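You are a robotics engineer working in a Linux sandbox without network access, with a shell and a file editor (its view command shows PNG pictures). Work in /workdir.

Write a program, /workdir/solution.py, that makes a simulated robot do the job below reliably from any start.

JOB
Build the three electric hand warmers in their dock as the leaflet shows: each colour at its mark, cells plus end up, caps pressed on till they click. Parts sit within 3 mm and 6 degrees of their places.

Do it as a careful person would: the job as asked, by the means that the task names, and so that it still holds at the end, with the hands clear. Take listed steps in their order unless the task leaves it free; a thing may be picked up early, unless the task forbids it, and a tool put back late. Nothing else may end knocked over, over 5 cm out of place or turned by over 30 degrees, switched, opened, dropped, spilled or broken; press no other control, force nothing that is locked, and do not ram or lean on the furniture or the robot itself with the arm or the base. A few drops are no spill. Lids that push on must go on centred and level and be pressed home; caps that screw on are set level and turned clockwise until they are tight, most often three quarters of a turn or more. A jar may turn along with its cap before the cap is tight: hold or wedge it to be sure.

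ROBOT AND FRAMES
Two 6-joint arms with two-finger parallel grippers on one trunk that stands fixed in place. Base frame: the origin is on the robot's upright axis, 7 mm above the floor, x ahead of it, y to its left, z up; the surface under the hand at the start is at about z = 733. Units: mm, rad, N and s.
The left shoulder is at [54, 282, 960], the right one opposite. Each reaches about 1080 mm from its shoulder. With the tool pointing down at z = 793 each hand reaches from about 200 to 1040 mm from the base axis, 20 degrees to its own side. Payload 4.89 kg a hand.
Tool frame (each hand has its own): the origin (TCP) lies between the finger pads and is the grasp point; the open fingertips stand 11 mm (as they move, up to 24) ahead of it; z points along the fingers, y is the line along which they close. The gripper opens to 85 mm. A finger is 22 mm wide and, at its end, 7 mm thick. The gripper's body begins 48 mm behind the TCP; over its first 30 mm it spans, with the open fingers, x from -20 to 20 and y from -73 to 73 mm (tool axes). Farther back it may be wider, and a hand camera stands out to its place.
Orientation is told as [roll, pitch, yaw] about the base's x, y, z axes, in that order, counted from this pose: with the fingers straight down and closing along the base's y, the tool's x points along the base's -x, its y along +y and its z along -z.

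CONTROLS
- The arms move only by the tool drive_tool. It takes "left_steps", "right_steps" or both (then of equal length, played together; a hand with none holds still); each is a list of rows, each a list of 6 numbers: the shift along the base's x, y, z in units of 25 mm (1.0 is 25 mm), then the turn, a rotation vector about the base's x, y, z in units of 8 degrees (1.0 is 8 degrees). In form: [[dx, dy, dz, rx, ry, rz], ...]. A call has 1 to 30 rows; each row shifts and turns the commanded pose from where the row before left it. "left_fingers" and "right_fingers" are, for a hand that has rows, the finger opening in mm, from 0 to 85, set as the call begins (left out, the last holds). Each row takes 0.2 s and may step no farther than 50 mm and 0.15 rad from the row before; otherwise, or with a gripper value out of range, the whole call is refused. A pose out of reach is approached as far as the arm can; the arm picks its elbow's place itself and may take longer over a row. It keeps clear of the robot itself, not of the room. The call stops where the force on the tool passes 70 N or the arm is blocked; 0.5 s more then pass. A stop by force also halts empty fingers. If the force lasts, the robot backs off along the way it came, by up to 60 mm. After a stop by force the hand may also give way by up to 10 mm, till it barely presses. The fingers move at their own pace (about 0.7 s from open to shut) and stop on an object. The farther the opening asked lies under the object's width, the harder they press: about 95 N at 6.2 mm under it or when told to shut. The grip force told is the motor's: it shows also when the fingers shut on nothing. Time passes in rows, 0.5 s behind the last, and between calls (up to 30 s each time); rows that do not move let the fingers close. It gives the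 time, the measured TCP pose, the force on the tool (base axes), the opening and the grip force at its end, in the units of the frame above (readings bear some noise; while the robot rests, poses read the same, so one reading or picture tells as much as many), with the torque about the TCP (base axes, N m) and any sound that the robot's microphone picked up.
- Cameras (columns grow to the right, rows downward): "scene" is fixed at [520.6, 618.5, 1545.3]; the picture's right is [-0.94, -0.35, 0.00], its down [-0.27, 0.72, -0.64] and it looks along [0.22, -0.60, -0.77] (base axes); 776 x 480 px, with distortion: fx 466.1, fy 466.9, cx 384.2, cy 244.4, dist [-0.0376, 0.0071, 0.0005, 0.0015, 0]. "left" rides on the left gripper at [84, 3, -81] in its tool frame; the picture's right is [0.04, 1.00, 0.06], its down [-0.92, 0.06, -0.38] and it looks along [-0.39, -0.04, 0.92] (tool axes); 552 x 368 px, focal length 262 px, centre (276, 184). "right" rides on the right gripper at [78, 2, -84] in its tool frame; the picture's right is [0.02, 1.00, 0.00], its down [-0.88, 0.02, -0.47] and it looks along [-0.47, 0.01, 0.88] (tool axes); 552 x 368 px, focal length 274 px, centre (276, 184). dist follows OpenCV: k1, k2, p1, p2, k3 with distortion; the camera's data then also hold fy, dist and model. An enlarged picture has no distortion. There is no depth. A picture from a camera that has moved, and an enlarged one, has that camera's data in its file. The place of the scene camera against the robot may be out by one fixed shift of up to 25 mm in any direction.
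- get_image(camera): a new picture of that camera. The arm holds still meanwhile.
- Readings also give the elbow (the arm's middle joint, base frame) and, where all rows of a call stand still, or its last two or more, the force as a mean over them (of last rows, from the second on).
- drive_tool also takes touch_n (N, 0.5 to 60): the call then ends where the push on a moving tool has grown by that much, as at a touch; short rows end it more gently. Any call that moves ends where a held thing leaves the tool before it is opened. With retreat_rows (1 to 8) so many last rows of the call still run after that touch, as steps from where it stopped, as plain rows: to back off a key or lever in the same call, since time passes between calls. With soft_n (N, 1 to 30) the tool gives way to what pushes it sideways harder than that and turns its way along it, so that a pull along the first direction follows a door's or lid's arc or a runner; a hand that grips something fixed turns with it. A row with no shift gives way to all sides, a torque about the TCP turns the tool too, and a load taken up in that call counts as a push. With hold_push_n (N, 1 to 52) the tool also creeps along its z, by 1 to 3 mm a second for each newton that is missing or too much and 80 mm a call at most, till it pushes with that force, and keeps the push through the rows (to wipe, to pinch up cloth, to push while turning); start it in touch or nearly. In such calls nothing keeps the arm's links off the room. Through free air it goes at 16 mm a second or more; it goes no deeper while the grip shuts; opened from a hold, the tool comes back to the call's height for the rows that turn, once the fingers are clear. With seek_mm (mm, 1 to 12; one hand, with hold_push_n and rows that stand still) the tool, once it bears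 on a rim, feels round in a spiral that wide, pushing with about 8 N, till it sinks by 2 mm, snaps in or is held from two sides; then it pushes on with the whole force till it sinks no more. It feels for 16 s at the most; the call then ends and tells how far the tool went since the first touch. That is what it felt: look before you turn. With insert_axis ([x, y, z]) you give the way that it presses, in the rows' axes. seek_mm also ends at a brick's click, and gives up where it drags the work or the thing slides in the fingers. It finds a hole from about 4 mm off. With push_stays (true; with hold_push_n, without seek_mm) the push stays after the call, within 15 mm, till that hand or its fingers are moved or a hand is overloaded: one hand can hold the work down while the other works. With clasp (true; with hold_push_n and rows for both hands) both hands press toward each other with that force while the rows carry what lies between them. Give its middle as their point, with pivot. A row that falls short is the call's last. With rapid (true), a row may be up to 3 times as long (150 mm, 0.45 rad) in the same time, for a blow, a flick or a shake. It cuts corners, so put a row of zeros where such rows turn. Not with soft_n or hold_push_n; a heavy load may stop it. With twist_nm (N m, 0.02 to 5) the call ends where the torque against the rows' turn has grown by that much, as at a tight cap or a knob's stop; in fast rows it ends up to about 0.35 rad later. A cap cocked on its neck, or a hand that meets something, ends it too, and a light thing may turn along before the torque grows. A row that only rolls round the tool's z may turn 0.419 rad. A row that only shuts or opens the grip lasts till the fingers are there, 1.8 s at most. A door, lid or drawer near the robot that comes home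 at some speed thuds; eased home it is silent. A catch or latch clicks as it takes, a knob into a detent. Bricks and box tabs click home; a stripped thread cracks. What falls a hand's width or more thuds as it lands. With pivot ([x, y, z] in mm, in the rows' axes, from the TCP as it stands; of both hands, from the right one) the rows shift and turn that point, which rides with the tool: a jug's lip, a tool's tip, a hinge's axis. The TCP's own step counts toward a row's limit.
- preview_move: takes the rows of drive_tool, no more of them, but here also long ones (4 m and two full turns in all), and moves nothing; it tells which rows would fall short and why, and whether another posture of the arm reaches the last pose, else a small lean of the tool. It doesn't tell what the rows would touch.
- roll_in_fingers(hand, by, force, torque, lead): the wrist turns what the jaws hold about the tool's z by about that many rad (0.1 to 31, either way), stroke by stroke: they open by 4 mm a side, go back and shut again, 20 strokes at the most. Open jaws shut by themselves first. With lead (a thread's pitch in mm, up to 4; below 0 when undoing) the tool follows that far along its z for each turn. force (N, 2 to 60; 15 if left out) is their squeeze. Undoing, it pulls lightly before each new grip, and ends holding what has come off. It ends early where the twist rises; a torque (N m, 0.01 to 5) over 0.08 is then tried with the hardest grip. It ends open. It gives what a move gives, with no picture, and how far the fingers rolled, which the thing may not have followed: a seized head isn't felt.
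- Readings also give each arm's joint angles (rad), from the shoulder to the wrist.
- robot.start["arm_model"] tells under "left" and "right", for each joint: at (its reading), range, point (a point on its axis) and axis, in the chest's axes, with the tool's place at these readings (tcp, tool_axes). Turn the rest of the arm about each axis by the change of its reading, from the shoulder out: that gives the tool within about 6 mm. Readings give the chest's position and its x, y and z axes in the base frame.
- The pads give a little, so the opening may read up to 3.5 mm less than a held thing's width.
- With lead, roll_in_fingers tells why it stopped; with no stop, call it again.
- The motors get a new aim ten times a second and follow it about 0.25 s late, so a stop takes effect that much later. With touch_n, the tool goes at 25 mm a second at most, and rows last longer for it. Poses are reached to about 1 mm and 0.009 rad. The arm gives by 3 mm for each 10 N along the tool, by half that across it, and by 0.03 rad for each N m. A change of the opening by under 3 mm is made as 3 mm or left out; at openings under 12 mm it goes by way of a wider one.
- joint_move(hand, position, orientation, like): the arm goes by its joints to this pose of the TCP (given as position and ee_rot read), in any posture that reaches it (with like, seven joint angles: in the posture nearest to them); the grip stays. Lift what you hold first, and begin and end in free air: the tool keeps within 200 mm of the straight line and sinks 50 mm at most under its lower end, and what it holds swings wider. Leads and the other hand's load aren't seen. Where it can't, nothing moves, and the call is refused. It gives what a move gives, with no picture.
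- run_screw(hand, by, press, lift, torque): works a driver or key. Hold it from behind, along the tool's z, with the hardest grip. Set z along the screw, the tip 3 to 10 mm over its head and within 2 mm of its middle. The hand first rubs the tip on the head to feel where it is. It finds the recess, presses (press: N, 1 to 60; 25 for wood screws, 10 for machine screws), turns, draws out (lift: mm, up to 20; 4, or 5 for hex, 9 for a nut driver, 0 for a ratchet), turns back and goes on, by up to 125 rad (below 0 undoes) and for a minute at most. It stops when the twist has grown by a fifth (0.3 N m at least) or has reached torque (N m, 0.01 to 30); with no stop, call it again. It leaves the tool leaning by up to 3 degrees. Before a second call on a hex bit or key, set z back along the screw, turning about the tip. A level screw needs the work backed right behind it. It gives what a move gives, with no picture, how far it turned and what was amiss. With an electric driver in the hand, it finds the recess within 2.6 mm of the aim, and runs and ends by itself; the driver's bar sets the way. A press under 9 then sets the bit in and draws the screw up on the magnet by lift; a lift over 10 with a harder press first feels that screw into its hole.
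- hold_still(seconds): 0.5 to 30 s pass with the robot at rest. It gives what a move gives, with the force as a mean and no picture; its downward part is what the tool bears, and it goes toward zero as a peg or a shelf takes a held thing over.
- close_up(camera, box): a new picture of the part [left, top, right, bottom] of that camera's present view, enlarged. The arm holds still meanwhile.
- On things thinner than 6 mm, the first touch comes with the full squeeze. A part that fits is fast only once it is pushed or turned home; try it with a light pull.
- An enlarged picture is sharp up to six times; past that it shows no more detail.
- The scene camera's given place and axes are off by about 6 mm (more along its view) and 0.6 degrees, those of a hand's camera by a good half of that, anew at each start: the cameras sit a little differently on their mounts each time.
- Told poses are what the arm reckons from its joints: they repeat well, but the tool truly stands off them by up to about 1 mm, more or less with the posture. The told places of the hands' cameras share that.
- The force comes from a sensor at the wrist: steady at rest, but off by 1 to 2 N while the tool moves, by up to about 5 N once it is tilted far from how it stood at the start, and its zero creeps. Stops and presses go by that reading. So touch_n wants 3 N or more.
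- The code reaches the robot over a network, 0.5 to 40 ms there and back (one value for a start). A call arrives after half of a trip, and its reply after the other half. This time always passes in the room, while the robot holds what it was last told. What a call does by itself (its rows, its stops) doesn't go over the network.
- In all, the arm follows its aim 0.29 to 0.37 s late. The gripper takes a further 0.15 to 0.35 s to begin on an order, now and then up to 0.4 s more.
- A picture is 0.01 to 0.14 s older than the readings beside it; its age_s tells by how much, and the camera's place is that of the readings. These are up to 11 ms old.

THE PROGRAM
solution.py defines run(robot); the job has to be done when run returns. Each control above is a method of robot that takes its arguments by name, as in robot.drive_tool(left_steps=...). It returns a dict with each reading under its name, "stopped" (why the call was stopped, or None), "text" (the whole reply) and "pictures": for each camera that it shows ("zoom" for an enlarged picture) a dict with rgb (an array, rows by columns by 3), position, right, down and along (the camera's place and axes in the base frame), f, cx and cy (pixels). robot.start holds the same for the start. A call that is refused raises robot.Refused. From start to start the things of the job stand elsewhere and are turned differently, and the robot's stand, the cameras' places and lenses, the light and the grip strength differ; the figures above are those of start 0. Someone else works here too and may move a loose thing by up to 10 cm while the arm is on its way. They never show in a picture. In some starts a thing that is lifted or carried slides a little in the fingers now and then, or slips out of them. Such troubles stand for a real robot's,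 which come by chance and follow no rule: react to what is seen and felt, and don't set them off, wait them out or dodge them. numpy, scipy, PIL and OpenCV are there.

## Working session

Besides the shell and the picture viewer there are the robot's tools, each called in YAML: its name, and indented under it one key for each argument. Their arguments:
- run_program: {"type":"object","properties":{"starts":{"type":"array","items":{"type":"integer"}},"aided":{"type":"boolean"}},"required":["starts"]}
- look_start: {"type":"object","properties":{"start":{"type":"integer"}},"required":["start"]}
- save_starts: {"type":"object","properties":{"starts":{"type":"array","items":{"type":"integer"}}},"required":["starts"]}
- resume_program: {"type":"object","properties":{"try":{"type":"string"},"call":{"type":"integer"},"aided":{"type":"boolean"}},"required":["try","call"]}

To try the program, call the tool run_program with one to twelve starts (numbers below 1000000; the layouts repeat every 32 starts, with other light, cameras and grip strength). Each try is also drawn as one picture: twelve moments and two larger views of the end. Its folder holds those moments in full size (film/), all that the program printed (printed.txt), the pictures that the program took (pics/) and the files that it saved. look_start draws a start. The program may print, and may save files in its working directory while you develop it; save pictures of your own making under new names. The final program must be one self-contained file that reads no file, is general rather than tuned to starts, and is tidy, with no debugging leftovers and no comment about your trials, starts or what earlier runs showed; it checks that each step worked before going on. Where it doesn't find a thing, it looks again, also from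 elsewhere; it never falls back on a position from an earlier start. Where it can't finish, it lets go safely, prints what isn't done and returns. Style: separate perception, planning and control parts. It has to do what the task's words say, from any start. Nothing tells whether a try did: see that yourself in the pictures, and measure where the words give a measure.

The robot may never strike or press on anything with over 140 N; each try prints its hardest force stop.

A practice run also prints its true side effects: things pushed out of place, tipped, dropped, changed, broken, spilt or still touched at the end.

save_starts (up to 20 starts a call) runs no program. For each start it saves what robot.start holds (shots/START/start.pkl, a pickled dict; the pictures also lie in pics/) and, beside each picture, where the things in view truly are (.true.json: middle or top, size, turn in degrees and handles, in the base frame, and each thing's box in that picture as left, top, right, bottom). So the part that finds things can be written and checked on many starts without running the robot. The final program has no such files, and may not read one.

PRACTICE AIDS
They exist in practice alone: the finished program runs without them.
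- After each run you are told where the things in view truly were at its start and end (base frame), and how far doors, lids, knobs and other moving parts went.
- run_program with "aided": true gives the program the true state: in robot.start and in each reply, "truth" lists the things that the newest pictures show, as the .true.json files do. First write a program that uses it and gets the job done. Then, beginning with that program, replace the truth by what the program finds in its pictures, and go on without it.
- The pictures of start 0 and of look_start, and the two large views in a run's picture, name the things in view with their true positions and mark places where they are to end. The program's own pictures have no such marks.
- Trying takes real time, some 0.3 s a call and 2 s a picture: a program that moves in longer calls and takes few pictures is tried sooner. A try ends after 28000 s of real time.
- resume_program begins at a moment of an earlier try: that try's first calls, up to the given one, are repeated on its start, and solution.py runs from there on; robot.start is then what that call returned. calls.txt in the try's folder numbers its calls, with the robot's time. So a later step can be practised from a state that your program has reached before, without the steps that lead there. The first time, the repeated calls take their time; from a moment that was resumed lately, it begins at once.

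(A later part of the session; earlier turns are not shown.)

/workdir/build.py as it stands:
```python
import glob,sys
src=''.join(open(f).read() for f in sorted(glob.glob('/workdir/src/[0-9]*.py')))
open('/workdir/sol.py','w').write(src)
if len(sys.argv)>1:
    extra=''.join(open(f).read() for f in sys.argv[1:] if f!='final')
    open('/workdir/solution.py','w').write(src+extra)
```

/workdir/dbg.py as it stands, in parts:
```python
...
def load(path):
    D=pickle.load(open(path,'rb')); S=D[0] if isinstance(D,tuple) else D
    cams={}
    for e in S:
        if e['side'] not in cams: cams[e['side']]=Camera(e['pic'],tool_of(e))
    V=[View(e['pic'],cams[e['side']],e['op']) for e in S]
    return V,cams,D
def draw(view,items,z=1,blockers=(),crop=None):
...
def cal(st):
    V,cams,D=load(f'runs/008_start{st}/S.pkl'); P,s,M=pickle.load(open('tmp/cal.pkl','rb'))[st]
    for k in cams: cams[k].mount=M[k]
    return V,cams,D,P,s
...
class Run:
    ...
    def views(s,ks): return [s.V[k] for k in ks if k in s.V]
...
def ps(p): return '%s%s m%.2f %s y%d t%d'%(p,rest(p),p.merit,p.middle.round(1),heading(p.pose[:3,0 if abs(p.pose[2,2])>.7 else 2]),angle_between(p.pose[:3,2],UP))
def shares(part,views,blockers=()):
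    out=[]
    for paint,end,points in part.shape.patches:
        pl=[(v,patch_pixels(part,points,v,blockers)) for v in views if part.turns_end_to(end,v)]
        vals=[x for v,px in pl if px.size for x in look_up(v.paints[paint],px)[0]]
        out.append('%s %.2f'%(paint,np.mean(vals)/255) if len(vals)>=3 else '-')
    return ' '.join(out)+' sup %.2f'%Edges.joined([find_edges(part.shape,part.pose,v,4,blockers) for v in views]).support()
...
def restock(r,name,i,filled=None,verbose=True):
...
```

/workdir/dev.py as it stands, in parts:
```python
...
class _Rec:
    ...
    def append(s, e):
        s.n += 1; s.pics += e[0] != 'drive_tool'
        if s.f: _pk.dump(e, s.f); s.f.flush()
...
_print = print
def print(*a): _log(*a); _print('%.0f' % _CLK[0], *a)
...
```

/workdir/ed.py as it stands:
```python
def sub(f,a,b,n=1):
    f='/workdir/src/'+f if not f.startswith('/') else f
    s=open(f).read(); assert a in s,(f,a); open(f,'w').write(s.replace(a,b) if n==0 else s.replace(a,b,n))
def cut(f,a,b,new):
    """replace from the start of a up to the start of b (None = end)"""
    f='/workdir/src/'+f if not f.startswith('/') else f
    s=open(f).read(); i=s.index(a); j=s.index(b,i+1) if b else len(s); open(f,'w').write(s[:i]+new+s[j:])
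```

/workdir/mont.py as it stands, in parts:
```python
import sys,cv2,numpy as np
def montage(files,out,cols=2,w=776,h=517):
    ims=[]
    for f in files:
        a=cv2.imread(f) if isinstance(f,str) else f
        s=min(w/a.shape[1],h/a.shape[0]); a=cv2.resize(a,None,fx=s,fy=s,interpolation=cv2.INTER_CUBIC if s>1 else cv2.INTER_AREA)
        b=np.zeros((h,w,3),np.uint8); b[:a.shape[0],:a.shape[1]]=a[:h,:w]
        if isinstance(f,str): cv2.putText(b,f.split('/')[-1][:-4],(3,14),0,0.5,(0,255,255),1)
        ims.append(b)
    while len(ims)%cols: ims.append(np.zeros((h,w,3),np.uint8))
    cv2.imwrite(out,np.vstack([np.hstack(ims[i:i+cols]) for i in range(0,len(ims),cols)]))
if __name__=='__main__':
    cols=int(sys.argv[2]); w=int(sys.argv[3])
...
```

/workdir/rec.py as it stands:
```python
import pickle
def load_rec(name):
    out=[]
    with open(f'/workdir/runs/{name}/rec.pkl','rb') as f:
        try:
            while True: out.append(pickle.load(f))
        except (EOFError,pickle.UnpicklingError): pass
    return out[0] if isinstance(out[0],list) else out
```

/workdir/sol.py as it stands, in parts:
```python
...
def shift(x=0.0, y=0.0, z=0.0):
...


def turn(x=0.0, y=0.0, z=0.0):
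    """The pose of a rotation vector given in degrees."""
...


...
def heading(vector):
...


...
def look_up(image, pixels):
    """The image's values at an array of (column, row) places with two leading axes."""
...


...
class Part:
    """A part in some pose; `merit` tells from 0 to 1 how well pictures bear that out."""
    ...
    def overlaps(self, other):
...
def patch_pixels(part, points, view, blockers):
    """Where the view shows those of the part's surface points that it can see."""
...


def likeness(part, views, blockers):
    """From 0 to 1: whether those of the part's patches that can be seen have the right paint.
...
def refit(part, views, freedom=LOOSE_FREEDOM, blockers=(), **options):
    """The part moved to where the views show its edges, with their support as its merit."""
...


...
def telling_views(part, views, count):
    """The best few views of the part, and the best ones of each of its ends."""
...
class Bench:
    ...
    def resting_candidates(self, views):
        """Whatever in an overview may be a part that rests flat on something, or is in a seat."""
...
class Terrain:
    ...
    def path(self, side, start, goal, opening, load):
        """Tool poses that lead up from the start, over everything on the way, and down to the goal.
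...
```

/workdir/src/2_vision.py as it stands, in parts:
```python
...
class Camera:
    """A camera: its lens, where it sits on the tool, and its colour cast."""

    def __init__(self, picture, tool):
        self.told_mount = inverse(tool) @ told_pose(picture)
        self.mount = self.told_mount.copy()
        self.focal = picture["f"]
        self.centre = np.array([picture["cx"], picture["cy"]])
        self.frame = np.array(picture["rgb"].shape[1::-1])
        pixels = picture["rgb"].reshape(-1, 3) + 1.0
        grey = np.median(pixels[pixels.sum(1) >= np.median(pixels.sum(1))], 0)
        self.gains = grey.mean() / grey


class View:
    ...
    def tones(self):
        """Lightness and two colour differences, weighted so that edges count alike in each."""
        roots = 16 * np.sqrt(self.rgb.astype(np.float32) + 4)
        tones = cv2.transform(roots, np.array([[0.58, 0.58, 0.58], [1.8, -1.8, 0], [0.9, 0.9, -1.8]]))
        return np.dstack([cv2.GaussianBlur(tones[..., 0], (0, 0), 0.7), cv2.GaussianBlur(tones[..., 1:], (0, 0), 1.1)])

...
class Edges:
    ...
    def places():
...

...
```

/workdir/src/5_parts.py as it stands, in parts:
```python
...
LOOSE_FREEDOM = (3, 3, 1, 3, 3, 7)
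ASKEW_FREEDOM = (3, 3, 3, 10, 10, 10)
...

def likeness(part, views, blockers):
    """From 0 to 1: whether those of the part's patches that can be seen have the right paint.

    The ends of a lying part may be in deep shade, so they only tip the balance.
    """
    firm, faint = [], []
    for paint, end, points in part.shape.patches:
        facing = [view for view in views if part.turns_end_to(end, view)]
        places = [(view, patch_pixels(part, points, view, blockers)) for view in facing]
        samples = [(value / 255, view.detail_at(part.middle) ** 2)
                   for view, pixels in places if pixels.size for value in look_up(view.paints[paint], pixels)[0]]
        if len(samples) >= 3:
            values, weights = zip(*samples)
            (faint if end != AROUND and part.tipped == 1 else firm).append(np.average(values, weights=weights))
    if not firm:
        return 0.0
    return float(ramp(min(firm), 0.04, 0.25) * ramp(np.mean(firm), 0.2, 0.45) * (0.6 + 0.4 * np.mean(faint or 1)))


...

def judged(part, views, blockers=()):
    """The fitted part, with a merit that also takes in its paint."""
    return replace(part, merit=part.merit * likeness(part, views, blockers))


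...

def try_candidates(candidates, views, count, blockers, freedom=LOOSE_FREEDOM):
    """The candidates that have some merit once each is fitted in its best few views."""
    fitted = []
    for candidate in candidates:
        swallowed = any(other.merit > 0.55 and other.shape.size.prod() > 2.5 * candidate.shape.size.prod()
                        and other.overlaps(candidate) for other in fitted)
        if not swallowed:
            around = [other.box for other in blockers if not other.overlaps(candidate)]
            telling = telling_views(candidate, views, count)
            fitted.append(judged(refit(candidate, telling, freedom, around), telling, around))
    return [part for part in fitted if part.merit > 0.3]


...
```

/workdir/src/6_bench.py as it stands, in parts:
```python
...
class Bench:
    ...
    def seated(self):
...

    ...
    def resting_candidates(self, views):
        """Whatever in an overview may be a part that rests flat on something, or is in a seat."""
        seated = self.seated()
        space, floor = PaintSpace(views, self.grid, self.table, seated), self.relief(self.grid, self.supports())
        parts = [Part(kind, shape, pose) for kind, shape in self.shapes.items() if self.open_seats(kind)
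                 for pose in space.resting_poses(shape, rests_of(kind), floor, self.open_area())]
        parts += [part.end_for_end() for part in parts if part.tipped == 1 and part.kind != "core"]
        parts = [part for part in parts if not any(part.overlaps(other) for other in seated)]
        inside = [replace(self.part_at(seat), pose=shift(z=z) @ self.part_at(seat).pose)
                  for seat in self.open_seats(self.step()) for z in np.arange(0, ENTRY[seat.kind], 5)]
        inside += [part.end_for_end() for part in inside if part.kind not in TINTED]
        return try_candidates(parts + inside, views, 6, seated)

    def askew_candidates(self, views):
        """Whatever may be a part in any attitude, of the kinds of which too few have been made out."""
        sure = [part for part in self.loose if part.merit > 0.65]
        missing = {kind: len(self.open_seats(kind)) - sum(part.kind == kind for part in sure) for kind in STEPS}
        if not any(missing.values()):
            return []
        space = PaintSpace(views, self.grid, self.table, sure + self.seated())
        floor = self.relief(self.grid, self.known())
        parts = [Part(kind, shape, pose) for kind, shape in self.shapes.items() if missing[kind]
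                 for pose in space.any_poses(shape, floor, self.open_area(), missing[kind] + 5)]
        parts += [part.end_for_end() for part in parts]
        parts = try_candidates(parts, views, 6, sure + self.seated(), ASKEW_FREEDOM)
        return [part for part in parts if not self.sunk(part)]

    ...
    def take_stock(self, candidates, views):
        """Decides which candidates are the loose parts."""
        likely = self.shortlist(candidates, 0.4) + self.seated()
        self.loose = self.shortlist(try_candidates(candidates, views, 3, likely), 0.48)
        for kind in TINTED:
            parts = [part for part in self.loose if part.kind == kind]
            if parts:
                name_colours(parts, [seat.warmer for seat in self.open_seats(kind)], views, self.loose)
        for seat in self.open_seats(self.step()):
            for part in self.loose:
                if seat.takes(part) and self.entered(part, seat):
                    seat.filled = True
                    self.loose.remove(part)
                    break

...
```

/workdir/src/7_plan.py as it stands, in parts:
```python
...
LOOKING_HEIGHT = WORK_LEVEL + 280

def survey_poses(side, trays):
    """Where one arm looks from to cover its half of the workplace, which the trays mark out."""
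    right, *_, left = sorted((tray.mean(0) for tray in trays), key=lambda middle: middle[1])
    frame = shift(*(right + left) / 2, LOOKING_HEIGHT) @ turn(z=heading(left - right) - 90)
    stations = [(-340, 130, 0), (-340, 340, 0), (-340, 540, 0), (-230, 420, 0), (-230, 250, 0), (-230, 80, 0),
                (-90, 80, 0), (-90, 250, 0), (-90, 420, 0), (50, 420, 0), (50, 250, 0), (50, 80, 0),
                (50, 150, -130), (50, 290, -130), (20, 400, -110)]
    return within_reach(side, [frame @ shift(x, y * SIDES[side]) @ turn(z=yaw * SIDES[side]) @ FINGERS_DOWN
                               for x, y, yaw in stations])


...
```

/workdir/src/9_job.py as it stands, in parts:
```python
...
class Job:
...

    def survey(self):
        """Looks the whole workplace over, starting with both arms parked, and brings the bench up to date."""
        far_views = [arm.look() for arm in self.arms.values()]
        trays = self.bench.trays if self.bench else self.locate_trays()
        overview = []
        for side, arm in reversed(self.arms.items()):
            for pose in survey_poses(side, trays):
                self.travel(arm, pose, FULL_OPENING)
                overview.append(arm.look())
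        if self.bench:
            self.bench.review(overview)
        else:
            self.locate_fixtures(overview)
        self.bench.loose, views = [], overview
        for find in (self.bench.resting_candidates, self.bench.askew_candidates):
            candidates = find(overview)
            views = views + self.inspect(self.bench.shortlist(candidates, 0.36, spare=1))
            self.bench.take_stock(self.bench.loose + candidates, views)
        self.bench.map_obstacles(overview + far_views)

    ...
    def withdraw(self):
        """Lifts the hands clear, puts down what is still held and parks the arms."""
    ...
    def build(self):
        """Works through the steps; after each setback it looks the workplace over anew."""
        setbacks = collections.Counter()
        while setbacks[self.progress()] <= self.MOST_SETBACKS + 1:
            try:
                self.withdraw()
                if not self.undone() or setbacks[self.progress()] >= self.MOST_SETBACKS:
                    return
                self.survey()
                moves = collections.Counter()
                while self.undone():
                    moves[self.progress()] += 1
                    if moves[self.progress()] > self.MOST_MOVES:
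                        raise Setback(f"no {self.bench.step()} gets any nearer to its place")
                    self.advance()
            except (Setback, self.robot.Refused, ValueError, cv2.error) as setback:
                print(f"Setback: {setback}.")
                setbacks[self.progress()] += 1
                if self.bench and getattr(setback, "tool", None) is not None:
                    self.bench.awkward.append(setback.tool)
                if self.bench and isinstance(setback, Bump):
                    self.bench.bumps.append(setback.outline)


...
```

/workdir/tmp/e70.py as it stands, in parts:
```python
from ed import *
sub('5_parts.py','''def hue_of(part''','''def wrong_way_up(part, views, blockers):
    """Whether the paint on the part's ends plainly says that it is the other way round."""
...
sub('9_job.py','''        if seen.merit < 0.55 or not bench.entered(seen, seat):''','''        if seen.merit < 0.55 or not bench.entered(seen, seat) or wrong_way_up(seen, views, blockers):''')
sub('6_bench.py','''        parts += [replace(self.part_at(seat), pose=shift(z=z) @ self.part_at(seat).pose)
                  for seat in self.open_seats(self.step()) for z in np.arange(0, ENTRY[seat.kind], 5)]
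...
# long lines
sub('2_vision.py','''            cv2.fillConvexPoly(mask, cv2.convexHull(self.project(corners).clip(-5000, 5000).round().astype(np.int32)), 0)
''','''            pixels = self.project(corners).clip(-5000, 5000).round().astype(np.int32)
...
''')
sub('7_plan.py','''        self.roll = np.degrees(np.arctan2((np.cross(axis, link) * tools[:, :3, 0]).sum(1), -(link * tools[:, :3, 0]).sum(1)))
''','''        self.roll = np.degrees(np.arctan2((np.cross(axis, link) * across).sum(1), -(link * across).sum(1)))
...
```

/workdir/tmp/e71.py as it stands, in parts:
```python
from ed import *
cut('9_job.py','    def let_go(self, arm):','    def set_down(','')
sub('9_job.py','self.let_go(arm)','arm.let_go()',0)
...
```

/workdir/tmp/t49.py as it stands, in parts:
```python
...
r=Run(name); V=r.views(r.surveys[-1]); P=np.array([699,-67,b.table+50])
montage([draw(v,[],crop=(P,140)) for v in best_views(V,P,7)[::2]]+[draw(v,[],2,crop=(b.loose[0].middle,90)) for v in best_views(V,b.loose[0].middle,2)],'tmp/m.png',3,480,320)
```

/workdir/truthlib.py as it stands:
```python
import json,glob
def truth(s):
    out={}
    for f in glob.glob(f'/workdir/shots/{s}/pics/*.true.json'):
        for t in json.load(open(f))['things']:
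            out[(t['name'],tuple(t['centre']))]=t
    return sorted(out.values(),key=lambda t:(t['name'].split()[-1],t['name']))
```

View /workdir/runs/021_start71/film.png

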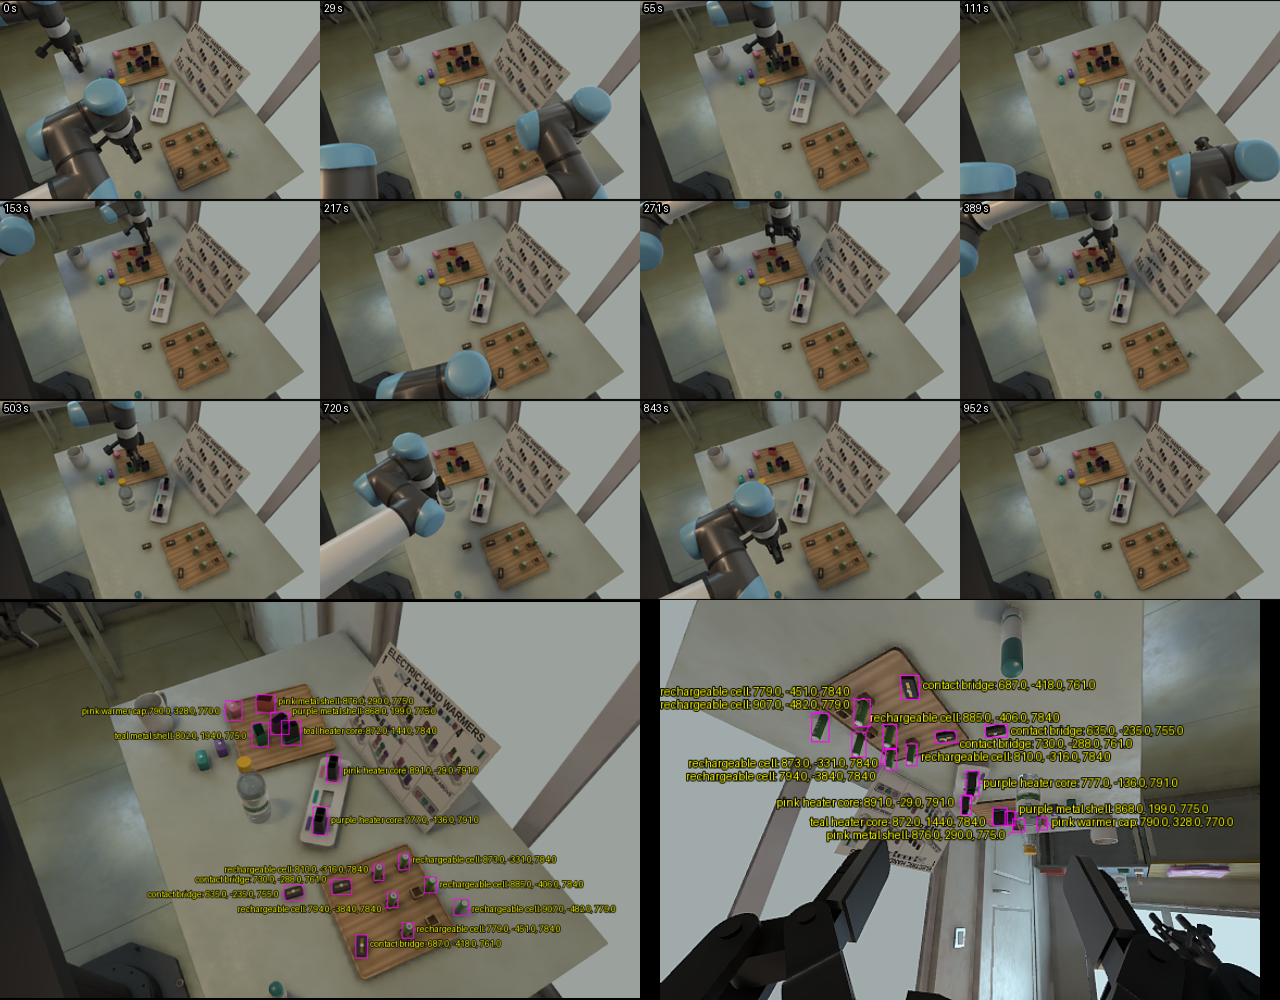

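```bash
cd /workdir && cat > tmp/t61.py <<'EOF'
from dbg import *
import rec
name='021_start71'
R=load_rec(name); pickle.dump(R[:280],open(f'runs/{name}/rec.pkl','wb')) if len(R)>280 else None; del R
r=Run(name); b=r.bench; ov=r.views(r.surveys[0]); allv=ov+r.views(range(r.surveys[0][-1]+1,121))
p=Part('core',b.shapes['core'],shift(872,144,b.table+6)@turn(z=-7))
for vs in (ov,allv):
    tv=telling_views(p,vs,6); q=refit(p,tv); print(ps(q),likeness(q,tv,[]),shares(q,tv))
    for v in tv: print('   ',shares(q,[v]),v.camera.gains)
c=b.resting_candidates(ov); print([ps(x) for x in c if x.overlaps(p)])
tv=telling_views(p,ov,6)[:4]+telling_views(p,allv,6)[:4]
ims=[draw(v,[],3,crop=(q.middle,60)) for v in tv]
montage(ims,'tmp/m.png',4,400,270)
pts=[pp for pa,_,pp in q.shape.patches if pa=='tint'][0]
for v in tv:
    px=patch_pixels(q,pts,v,[]); rgb=look_up(v.rgb,px)[0]*v.camera.gains
    val=np.percentile((v.rgb*v.camera.gains).max(2),80)
    print(np.median(rgb,0),cv2.cvtColor(np.median(rgb,0).astype(np.float32)[None,None],cv2.COLOR_RGB2HSV),val)
EOF
./py tmp/t61.py
```

```text
coreU m0.57 [872.6 144.3 782.4] y-6 t1 0.2626300277462403 dark 0.91 tint 0.11 sup 0.57
    dark 0.94 tint 0.00 sup 0.45 [0.96 0.97 1.08]
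    dark 0.96 tint 0.02 sup 0.50 [0.96 0.97 1.08]
    dark 0.80 tint 0.00 sup 0.65 [0.96 0.97 1.08]
    dark 0.95 tint 0.21 sup 0.61 [0.96 0.97 1.08]
    dark 0.96 tint 0.17 sup 0.59 [0.96 0.97 1.08]
    dark 0.87 tint 0.21 sup 0.63 [0.96 0.97 1.08]
coreU m0.83 [872.5 143.9 783.3] y-6 t0 1.0 dark 0.82 tint 0.49 sup 0.83
    dark 0.84 tint 0.49 sup 0.85 [0.96 0.97 1.08]
    dark 0.83 tint 0.36 sup 0.83 [0.96 0.97 1.08]
    dark 0.87 tint 0.48 sup 0.89 [0.96 0.97 1.08]
    dark 0.69 tint 0.59 sup 0.82 [0.96 0.97 1.08]
    dark 0.79 tint 0.41 sup 0.77 [0.96 0.97 1.08]
    dark 0.87 tint 0.55 sup 0.85 [0.96 0.97 1.08]
['bridgeD m0.41 [870.5 144.5 758.6] y176 t178', 'bridgeN m0.33 [858.8 146.  773.3] y8 t91']
[62.59 53.83 45.53] [[[29.2   0.27 62.59]]] 135.6888888888889
[49.69 50.44 45.53] [[[69.14  0.1  50.44]]] 136.58823529411762
[41.09 37.83 30.35] [[[41.77  0.26 41.09]]] 136.58823529411762
[40.61 46.56 43.36] [[[147.76   0.13  46.56]]] 137.67226890756302
[53.51 66.92 62.87] [[[161.88   0.2   66.92]]] 161.52100840336132
[62.59 54.8  40.65] [[[38.7   0.35 62.59]]] 155.75555555555556
[31.53 39.77 30.89] [[[115.68   0.22  39.77]]] 157.1848739495798
[39.18 55.29 49.87] [[[159.81   0.29  55.29]]] 119.44444444444446
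```

View /workdir/tmp/m.png

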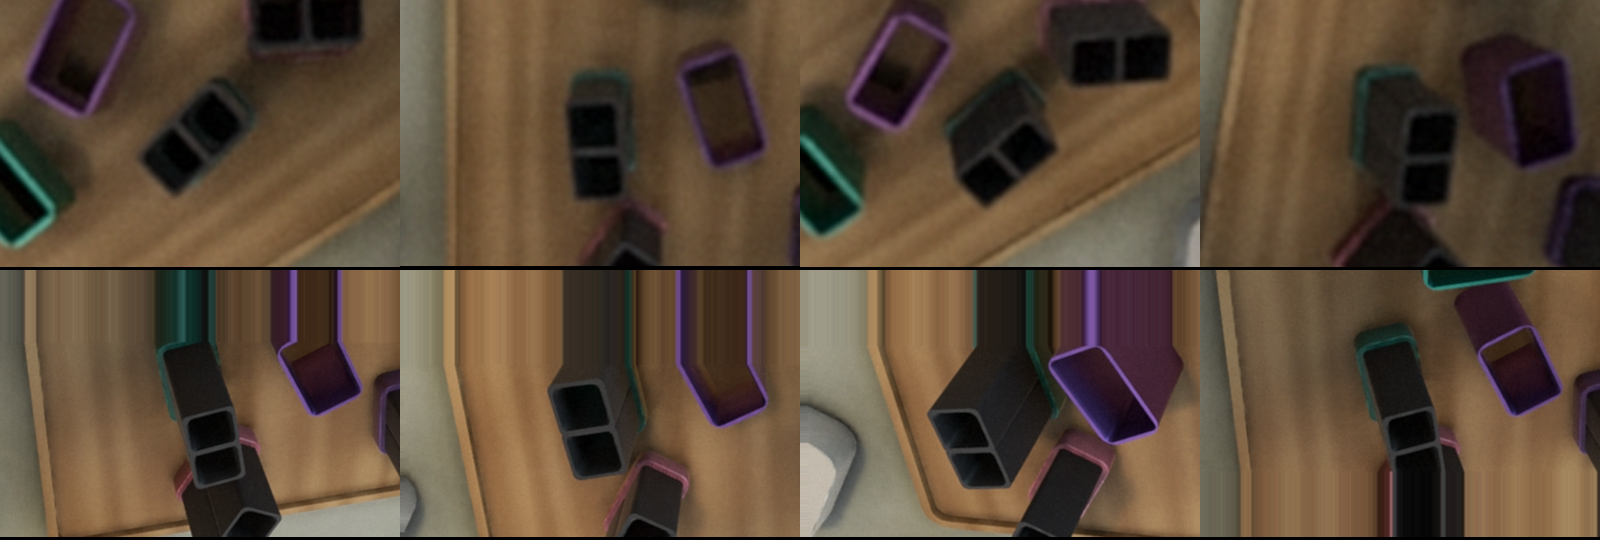

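save_starts:
  starts: [96,97,98,99,100,101,102,103,104,105,106,107,108,109,110,111,112,113,114,115]

```text
shots/96: start.pkl, pics/000_scene.true.json, pics/000_right.true.json, pics/000_left.true.json
shots/97: start.pkl, pics/000_scene.true.json, pics/000_right.true.json, pics/000_left.true.json
shots/98: start.pkl, pics/000_scene.true.json, pics/000_right.true.json, pics/000_left.true.json
shots/99: start.pkl, pics/000_scene.true.json, pics/000_right.true.json, pics/000_left.true.json
shots/100: start.pkl, pics/000_scene.true.json, pics/000_right.true.json, pics/000_left.true.json
shots/101: start.pkl, pics/000_scene.true.json, pics/000_right.true.json, pics/000_left.true.json
shots/102: start.pkl, pics/000_scene.true.json, pics/000_right.true.json, pics/000_left.true.json
shots/103: start.pkl, pics/000_scene.true.json, pics/000_right.true.json, pics/000_left.true.json
shots/104: start.pkl, pics/000_scene.true.json, pics/000_right.true.json, pics/000_left.true.json
shots/105: start.pkl, pics/000_scene.true.json, pics/000_right.true.json, pics/000_left.true.json
shots/106: start.pkl, pics/000_scene.true.json, pics/000_right.true.json, pics/000_left.true.json
shots/107: start.pkl, pics/000_scene.true.json, pics/000_right.true.json, pics/000_left.true.json
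shots/108: start.pkl, pics/000_scene.true.json, pics/000_right.true.json, pics/000_left.true.json
shots/109: start.pkl, pics/000_scene.true.json, pics/000_right.true.json, pics/000_left.true.json
shots/110: start.pkl, pics/000_scene.true.json, pics/000_right.true.json, pics/000_left.true.json
shots/111: start.pkl, pics/000_scene.true.json, pics/000_right.true.json, pics/000_left.true.json
shots/112: start.pkl, pics/000_scene.true.json, pics/000_right.true.json, pics/000_left.true.json
shots/113: start.pkl, pics/000_scene.true.json, pics/000_right.true.json, pics/000_left.true.json
shots/114: start.pkl, pics/000_scene.true.json, pics/000_right.true.json, pics/000_left.true.json
shots/115: start.pkl, pics/000_scene.true.json, pics/000_right.true.json, pics/000_left.true.json
```

save_starts:
  starts: [128,129,130,131,132,133,134,135,136,137,138,139,140,141,142,143,144,145,146,147]

```text
shots/128: start.pkl, pics/000_scene.true.json, pics/000_right.true.json, pics/000_left.true.json
shots/129: start.pkl, pics/000_scene.true.json, pics/000_right.true.json, pics/000_left.true.json
shots/130: start.pkl, pics/000_scene.true.json, pics/000_right.true.json, pics/000_left.true.json
shots/131: start.pkl, pics/000_scene.true.json, pics/000_right.true.json, pics/000_left.true.json
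shots/132: start.pkl, pics/000_scene.true.json, pics/000_right.true.json, pics/000_left.true.json
shots/133: start.pkl, pics/000_scene.true.json, pics/000_right.true.json, pics/000_left.true.json
shots/134: start.pkl, pics/000_scene.true.json, pics/000_right.true.json, pics/000_left.true.json
shots/135: start.pkl, pics/000_scene.true.json, pics/000_right.true.json, pics/000_left.true.json
shots/136: start.pkl, pics/000_scene.true.json, pics/000_right.true.json, pics/000_left.true.json
shots/137: start.pkl, pics/000_scene.true.json, pics/000_right.true.json, pics/000_left.true.json
shots/138: start.pkl, pics/000_scene.true.json, pics/000_right.true.json, pics/000_left.true.json
shots/139: start.pkl, pics/000_scene.true.json, pics/000_right.true.json, pics/000_left.true.json
shots/140: start.pkl, pics/000_scene.true.json, pics/000_right.true.json, pics/000_left.true.json
shots/141: start.pkl, pics/000_scene.true.json, pics/000_right.true.json, pics/000_left.true.json
shots/142: start.pkl, pics/000_scene.true.json, pics/000_right.true.json, pics/000_left.true.json
shots/143: start.pkl, pics/000_scene.true.json, pics/000_right.true.json, pics/000_left.true.json
shots/144: start.pkl, pics/000_scene.true.json, pics/000_right.true.json, pics/000_left.true.json
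shots/145: start.pkl, pics/000_scene.true.json, pics/000_right.true.json, pics/000_left.true.json
shots/146: start.pkl, pics/000_scene.true.json, pics/000_right.true.json, pics/000_left.true.json
shots/147: start.pkl, pics/000_scene.true.json, pics/000_right.true.json, pics/000_left.true.json
```

save_starts:
  starts: [160,161,162,163,164,165,166,167,168,169,170,171,172,173,174,175,176,177,178,71]

```text
shots/160: start.pkl, pics/000_scene.true.json, pics/000_right.true.json, pics/000_left.true.json
shots/161: start.pkl, pics/000_scene.true.json, pics/000_right.true.json, pics/000_left.true.json
shots/162: start.pkl, pics/000_scene.true.json, pics/000_right.true.json, pics/000_left.true.json
shots/163: start.pkl, pics/000_scene.true.json, pics/000_right.true.json, pics/000_left.true.json
shots/164: start.pkl, pics/000_scene.true.json, pics/000_right.true.json, pics/000_left.true.json
shots/165: start.pkl, pics/000_scene.true.json, pics/000_right.true.json, pics/000_left.true.json
shots/166: start.pkl, pics/000_scene.true.json, pics/000_right.true.json, pics/000_left.true.json
shots/167: start.pkl, pics/000_scene.true.json, pics/000_right.true.json, pics/000_left.true.json
shots/168: start.pkl, pics/000_scene.true.json, pics/000_right.true.json, pics/000_left.true.json
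shots/169: start.pkl, pics/000_scene.true.json, pics/000_right.true.json, pics/000_left.true.json
shots/170: start.pkl, pics/000_scene.true.json, pics/000_right.true.json, pics/000_left.true.json
shots/171: start.pkl, pics/000_scene.true.json, pics/000_right.true.json, pics/000_left.true.json
shots/172: start.pkl, pics/000_scene.true.json, pics/000_right.true.json, pics/000_left.true.json
shots/173: start.pkl, pics/000_scene.true.json, pics/000_right.true.json, pics/000_left.true.json
shots/174: start.pkl, pics/000_scene.true.json, pics/000_right.true.json, pics/000_left.true.json
shots/175: start.pkl, pics/000_scene.true.json, pics/000_right.true.json, pics/000_left.true.json
shots/176: start.pkl, pics/000_scene.true.json, pics/000_right.true.json, pics/000_left.true.json
shots/177: start.pkl, pics/000_scene.true.json, pics/000_right.true.json, pics/000_left.true.json
shots/178: start.pkl, pics/000_scene.true.json, pics/000_right.true.json, pics/000_left.true.json
shots/71: start.pkl, pics/000_scene.true.json, pics/000_right.true.json, pics/000_left.true.json
```

```bash
cd /workdir && cat > tmp/t62.py <<'EOF'
import pickle,glob,numpy as np,cv2,os
rows=[]
for d in glob.glob('shots/*'):
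    s=pickle.load(open(d+'/start.pkl','rb')); n=int(os.path.basename(d))
    for side in('left','right'):
        im=s['pictures'][side]['rgb'].astype(np.float32); px=im.reshape(-1,3)+1
        grey=np.median(px[px.sum(1)>=np.median(px.sum(1))],0)
        g=im.mean(2); hp=g-cv2.GaussianBlur(g,(0,0),1.5); noise=np.median(np.abs(hp))*1.48
        def gm(x): return np.hypot(cv2.Sobel(x,-1,1,0),cv2.Sobel(x,-1,0,1))
        sharp=np.percentile(gm(g),99.7)/np.percentile(gm(cv2.GaussianBlur(g,(0,0),2)),99.7)
        rows.append((n,side[0],grey.mean(),grey[0]/grey[2],grey[1]/grey[[0,2]].mean(),noise,sharp,(im.max(2)>=254).mean()))
for k,name in enumerate(['bright','r/b','g','noise','sharp','clipped'],2):
    r=sorted(rows,key=lambda r:r[k]); print(name,'med %.2f'%r[len(r)//2][k],'| low',['%d%s %.2f'%(x[0],x[1],x[k]) for x in r[:7]],'| high',['%d%s %.2f'%(x[0],x[1],x[k]) for x in r[-7:]])
print([tuple(np.round(x[2:],2)) for x in rows if x[0]==71],len(rows))
EOF
./py tmp/t62.py
```

```text
bright med 138.00 | low ['115l 86.67', '162l 97.00', '171r 97.67', '8r 99.67', '162r 100.00', '173r 102.00', '168l 103.00'] | high ['2l 177.00', '144l 177.00', '135l 179.33', '161l 183.67', '5r 184.33', '147r 186.00', '147l 186.33']
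r/b med 1.06 | low ['170l 0.82', '114l 0.83', '168r 0.85', '172r 0.88', '5l 0.89', '170r 0.90', '132l 0.90'] | high ['111l 1.23', '10r 1.23', '110r 1.24', '162l 1.26', '139l 1.28', '166l 1.28', '140l 1.32']
g med 1.02 | low ['103l 0.92', '108l 0.94', '170r 0.94', '132r 0.94', '104r 0.95', '9r 0.95', '111l 0.95'] | high ['128l 1.08', '1r 1.09', '3l 1.09', '107l 1.10', '7l 1.10', '140r 1.10', '138r 1.11']
noise med 1.45 | low ['165r 0.74', '172r 0.75', '137l 0.76', '129l 0.78', '145l 0.79', '115l 0.80', '162r 0.81'] | high ['114r 2.53', '97r 2.54', '104l 2.56', '136l 2.56', '130l 2.58', '10l 2.60', '114l 2.64']
sharp med 2.29 | low ['169l 1.66', '136r 1.73', '115l 1.73', '130r 1.77', '143l 1.80', '9l 1.80', '2l 1.81'] | high ['7r 2.87', '114r 2.88', '128r 2.91', '177r 2.92', '8l 2.93', '160l 2.98', '170l 3.01']
clipped med 0.00 | low ['3l 0.00', '3r 0.00', '138l 0.00', '138r 0.00', '174l 0.00', '174r 0.00', '134l 0.00'] | high ['160r 0.00', '147l 0.00', '160l 0.00', '5r 0.00', '169l 0.00', '98r 0.00', '99l 0.00']
[(np.float64(129.0), np.float64(1.13), np.float64(1.05), np.float64(1.73), np.float64(1.96), np.float64(0.0)), (np.float64(123.67), np.float64(0.95), np.float64(1.07), np.float64(0.82), np.float64(2.23), np.float64(0.0))] 144
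```

```bash
cd /workdir && cat > tmp/e72.py <<'EOF'
from ed import *
sub('2_vision.py','''where it sits on the tool, and its colour cast."""''','''where it sits on the tool, and gains that undo its exposure and colour cast."""''')
sub('2_vision.py','''        self.gains = grey.mean() / grey
''','''        self.gains = 145 / grey
''')
sub('2_vision.py','''16 * np.sqrt(self.rgb.astype(np.float32) + 4)''','''16 * np.sqrt((self.rgb * self.camera.gains).astype(np.float32) + 4)''')
sub('5_parts.py','''def likeness(part, views, blockers):
    """From 0 to 1: whether those of the part's patches that can be seen have the right paint.

    The ends of a lying part may be in deep shade, so they only tip the balance.
    """
    firm, faint = [], []
    for paint, end, points in part.shape.patches:
''','''def likeness(part, views, blockers, patches=slice(None)):
    """From 0 to 1: whether those of the part's patches that can be seen have the right paint.

    The ends of a lying part may be in deep shade, so they only tip the balance.
    """
    firm, faint = [], []
    for paint, end, points in part.shape.patches[patches]:
''')
sub('5_parts.py','''def judged(part, views, blockers=()):
    """The fitted part, with a merit that also takes in its paint."""
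    return replace(part, merit=part.merit * likeness(part, views, blockers))
''','''def judged(part, views, blockers=(), coarse=False):
    """The fitted part, with a merit that also takes in its paint; coarse views may blur all but the main paint."""
    main = 0.75 * likeness(part, views, blockers, slice(1)) if coarse else 0.0
    return replace(part, merit=part.merit * max(main, likeness(part, views, blockers)))
''')
sub('5_parts.py','''def try_candidates(candidates, views, count, blockers, freedom=LOOSE_FREEDOM):''','''def try_candidates(candidates, views, blockers, freedom=LOOSE_FREEDOM, coarse=False):''')
sub('5_parts.py','''            telling = telling_views(candidate, views, count)
            fitted.append(judged(refit(candidate, telling, freedom, around), telling, around))''','''            telling = telling_views(candidate, views, 6 if coarse else 3)
            fitted.append(judged(refit(candidate, telling, freedom, around), telling, around, coarse))''')
sub('6_bench.py','try_candidates(parts + inside, views, 6, seated)','try_candidates(parts + inside, views, seated, coarse=True)')
sub('6_bench.py','try_candidates(parts, views, 6, sure + self.seated(), ASKEW_FREEDOM)','try_candidates(parts, views, sure + self.seated(), ASKEW_FREEDOM, coarse=True)')
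sub('6_bench.py','try_candidates(candidates, views, 3, likely)','try_candidates(candidates, views, likely)')
sub('7_plan.py','''def survey_poses(side, trays):
    """Where one arm looks from to cover its half of the workplace, which the trays mark out."""
''','''def survey_poses(side, trays, repeat):
    """Where one arm looks from to cover its half of the workplace, which the trays mark out.

    Each repeat looks from other places.
    """
''')
sub('7_plan.py','''    frame = shift(*(right + left) / 2, LOOKING_HEIGHT) @ turn(z=heading(left - right) - 90)
''','''    aside = 35 * np.sin([2 * repeat, repeat])
    frame = shift(*(right + left) / 2 + aside, LOOKING_HEIGHT) @ turn(z=heading(left - right) - 90)
''')
sub('9_job.py','survey_poses(side, trays)','survey_poses(side, trays, repeat)')
sub('9_job.py','def survey(self):','def survey(self, repeat):')
sub('9_job.py','self.survey()','self.survey(sum(setbacks.values()))')
EOF
./py tmp/e72.py; cat > only_survey.py <<'EOF'

def _build(job):
    job.withdraw(); job.survey(0); job.withdraw()
    _print(len(job.bench.loose), 'found; least', sorted(round(p.merit, 2) for p in job.bench.loose)[:3], 'trays', len(job.bench.trays), len(job.bench.sockets), len(job.bench.leaflet))
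    job.undone = lambda: ['survey only']
Job.build = _build
EOF
cat > tmp/t63.py <<'EOF'
from dbg import *
name='021_start71'
os.remove(f'runs/{name}/cal.pkl')
r=Run(name); b=restock(r,name,1); print([ps(p) for p in b.loose])
EOF
./py tmp/t63.py; python3 build.py dev.py only_survey.py
```

```text
021_start71 1 resting_candidates 97 short 18 -> 18 of 18 13.0s | odd: [] | spare: []
['pink coreU m0.88 [934.7 140.3 783.9] y134 t0', 'teal coreU m0.87 [872.6 143.8 783.3] y-6 t0', 'purple coreU m0.84 [943.7 240.1 783.2] y-9 t0', 'teal shellU m0.95 [803.1 194.3 774. ] y76 t0', 'pink shellU m0.94 [876.2 289.9 774.5] y135 t0', 'purple shellU m0.93 [869.1 198.5 774.3] y10 t0', 'cellU m0.90 [ 906.8 -482.1  778.4] y52 t0', 'cellU m0.89 [ 884.9 -405.6  783.6] y49 t0', 'cellU m0.79 [ 795.2 -383.3  783.4] y19 t0', 'cellU m0.79 [ 779.5 -451.2  783.4] y47 t0', 'cellU m0.78 [ 810.3 -315.8  783.4] y24 t0', 'cellU m0.77 [ 874.7 -330.4  784.1] y47 t2', 'bridgeU m0.94 [ 687.2 -417.8  760.8] y50 t0', 'bridgeU m0.94 [ 729.6 -287.1  760.9] y160 t0', 'bridgeU m0.92 [ 635.  -233.8  755.5] y162 t0', 'teal capU m0.81 [635.1 215.4 761.9] y70 t0', 'pink capU m0.79 [790.7 327.5 768.9] y89 t0', 'purple capU m0.76 [696.7 227.3 762.3] y74 t0']
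```

```bash
cd /workdir && ./py -c "
from ed import *
sub('2_vision.py','self.gains = 145 / grey','self.gains = max(grey.mean(), 145) / grey')
sub('2_vision.py','and gains that undo its exposure and colour cast','and gains that undo its dimness and colour cast')
" && python3 build.py dev.py only_survey.py
```

```text
(no output)
```

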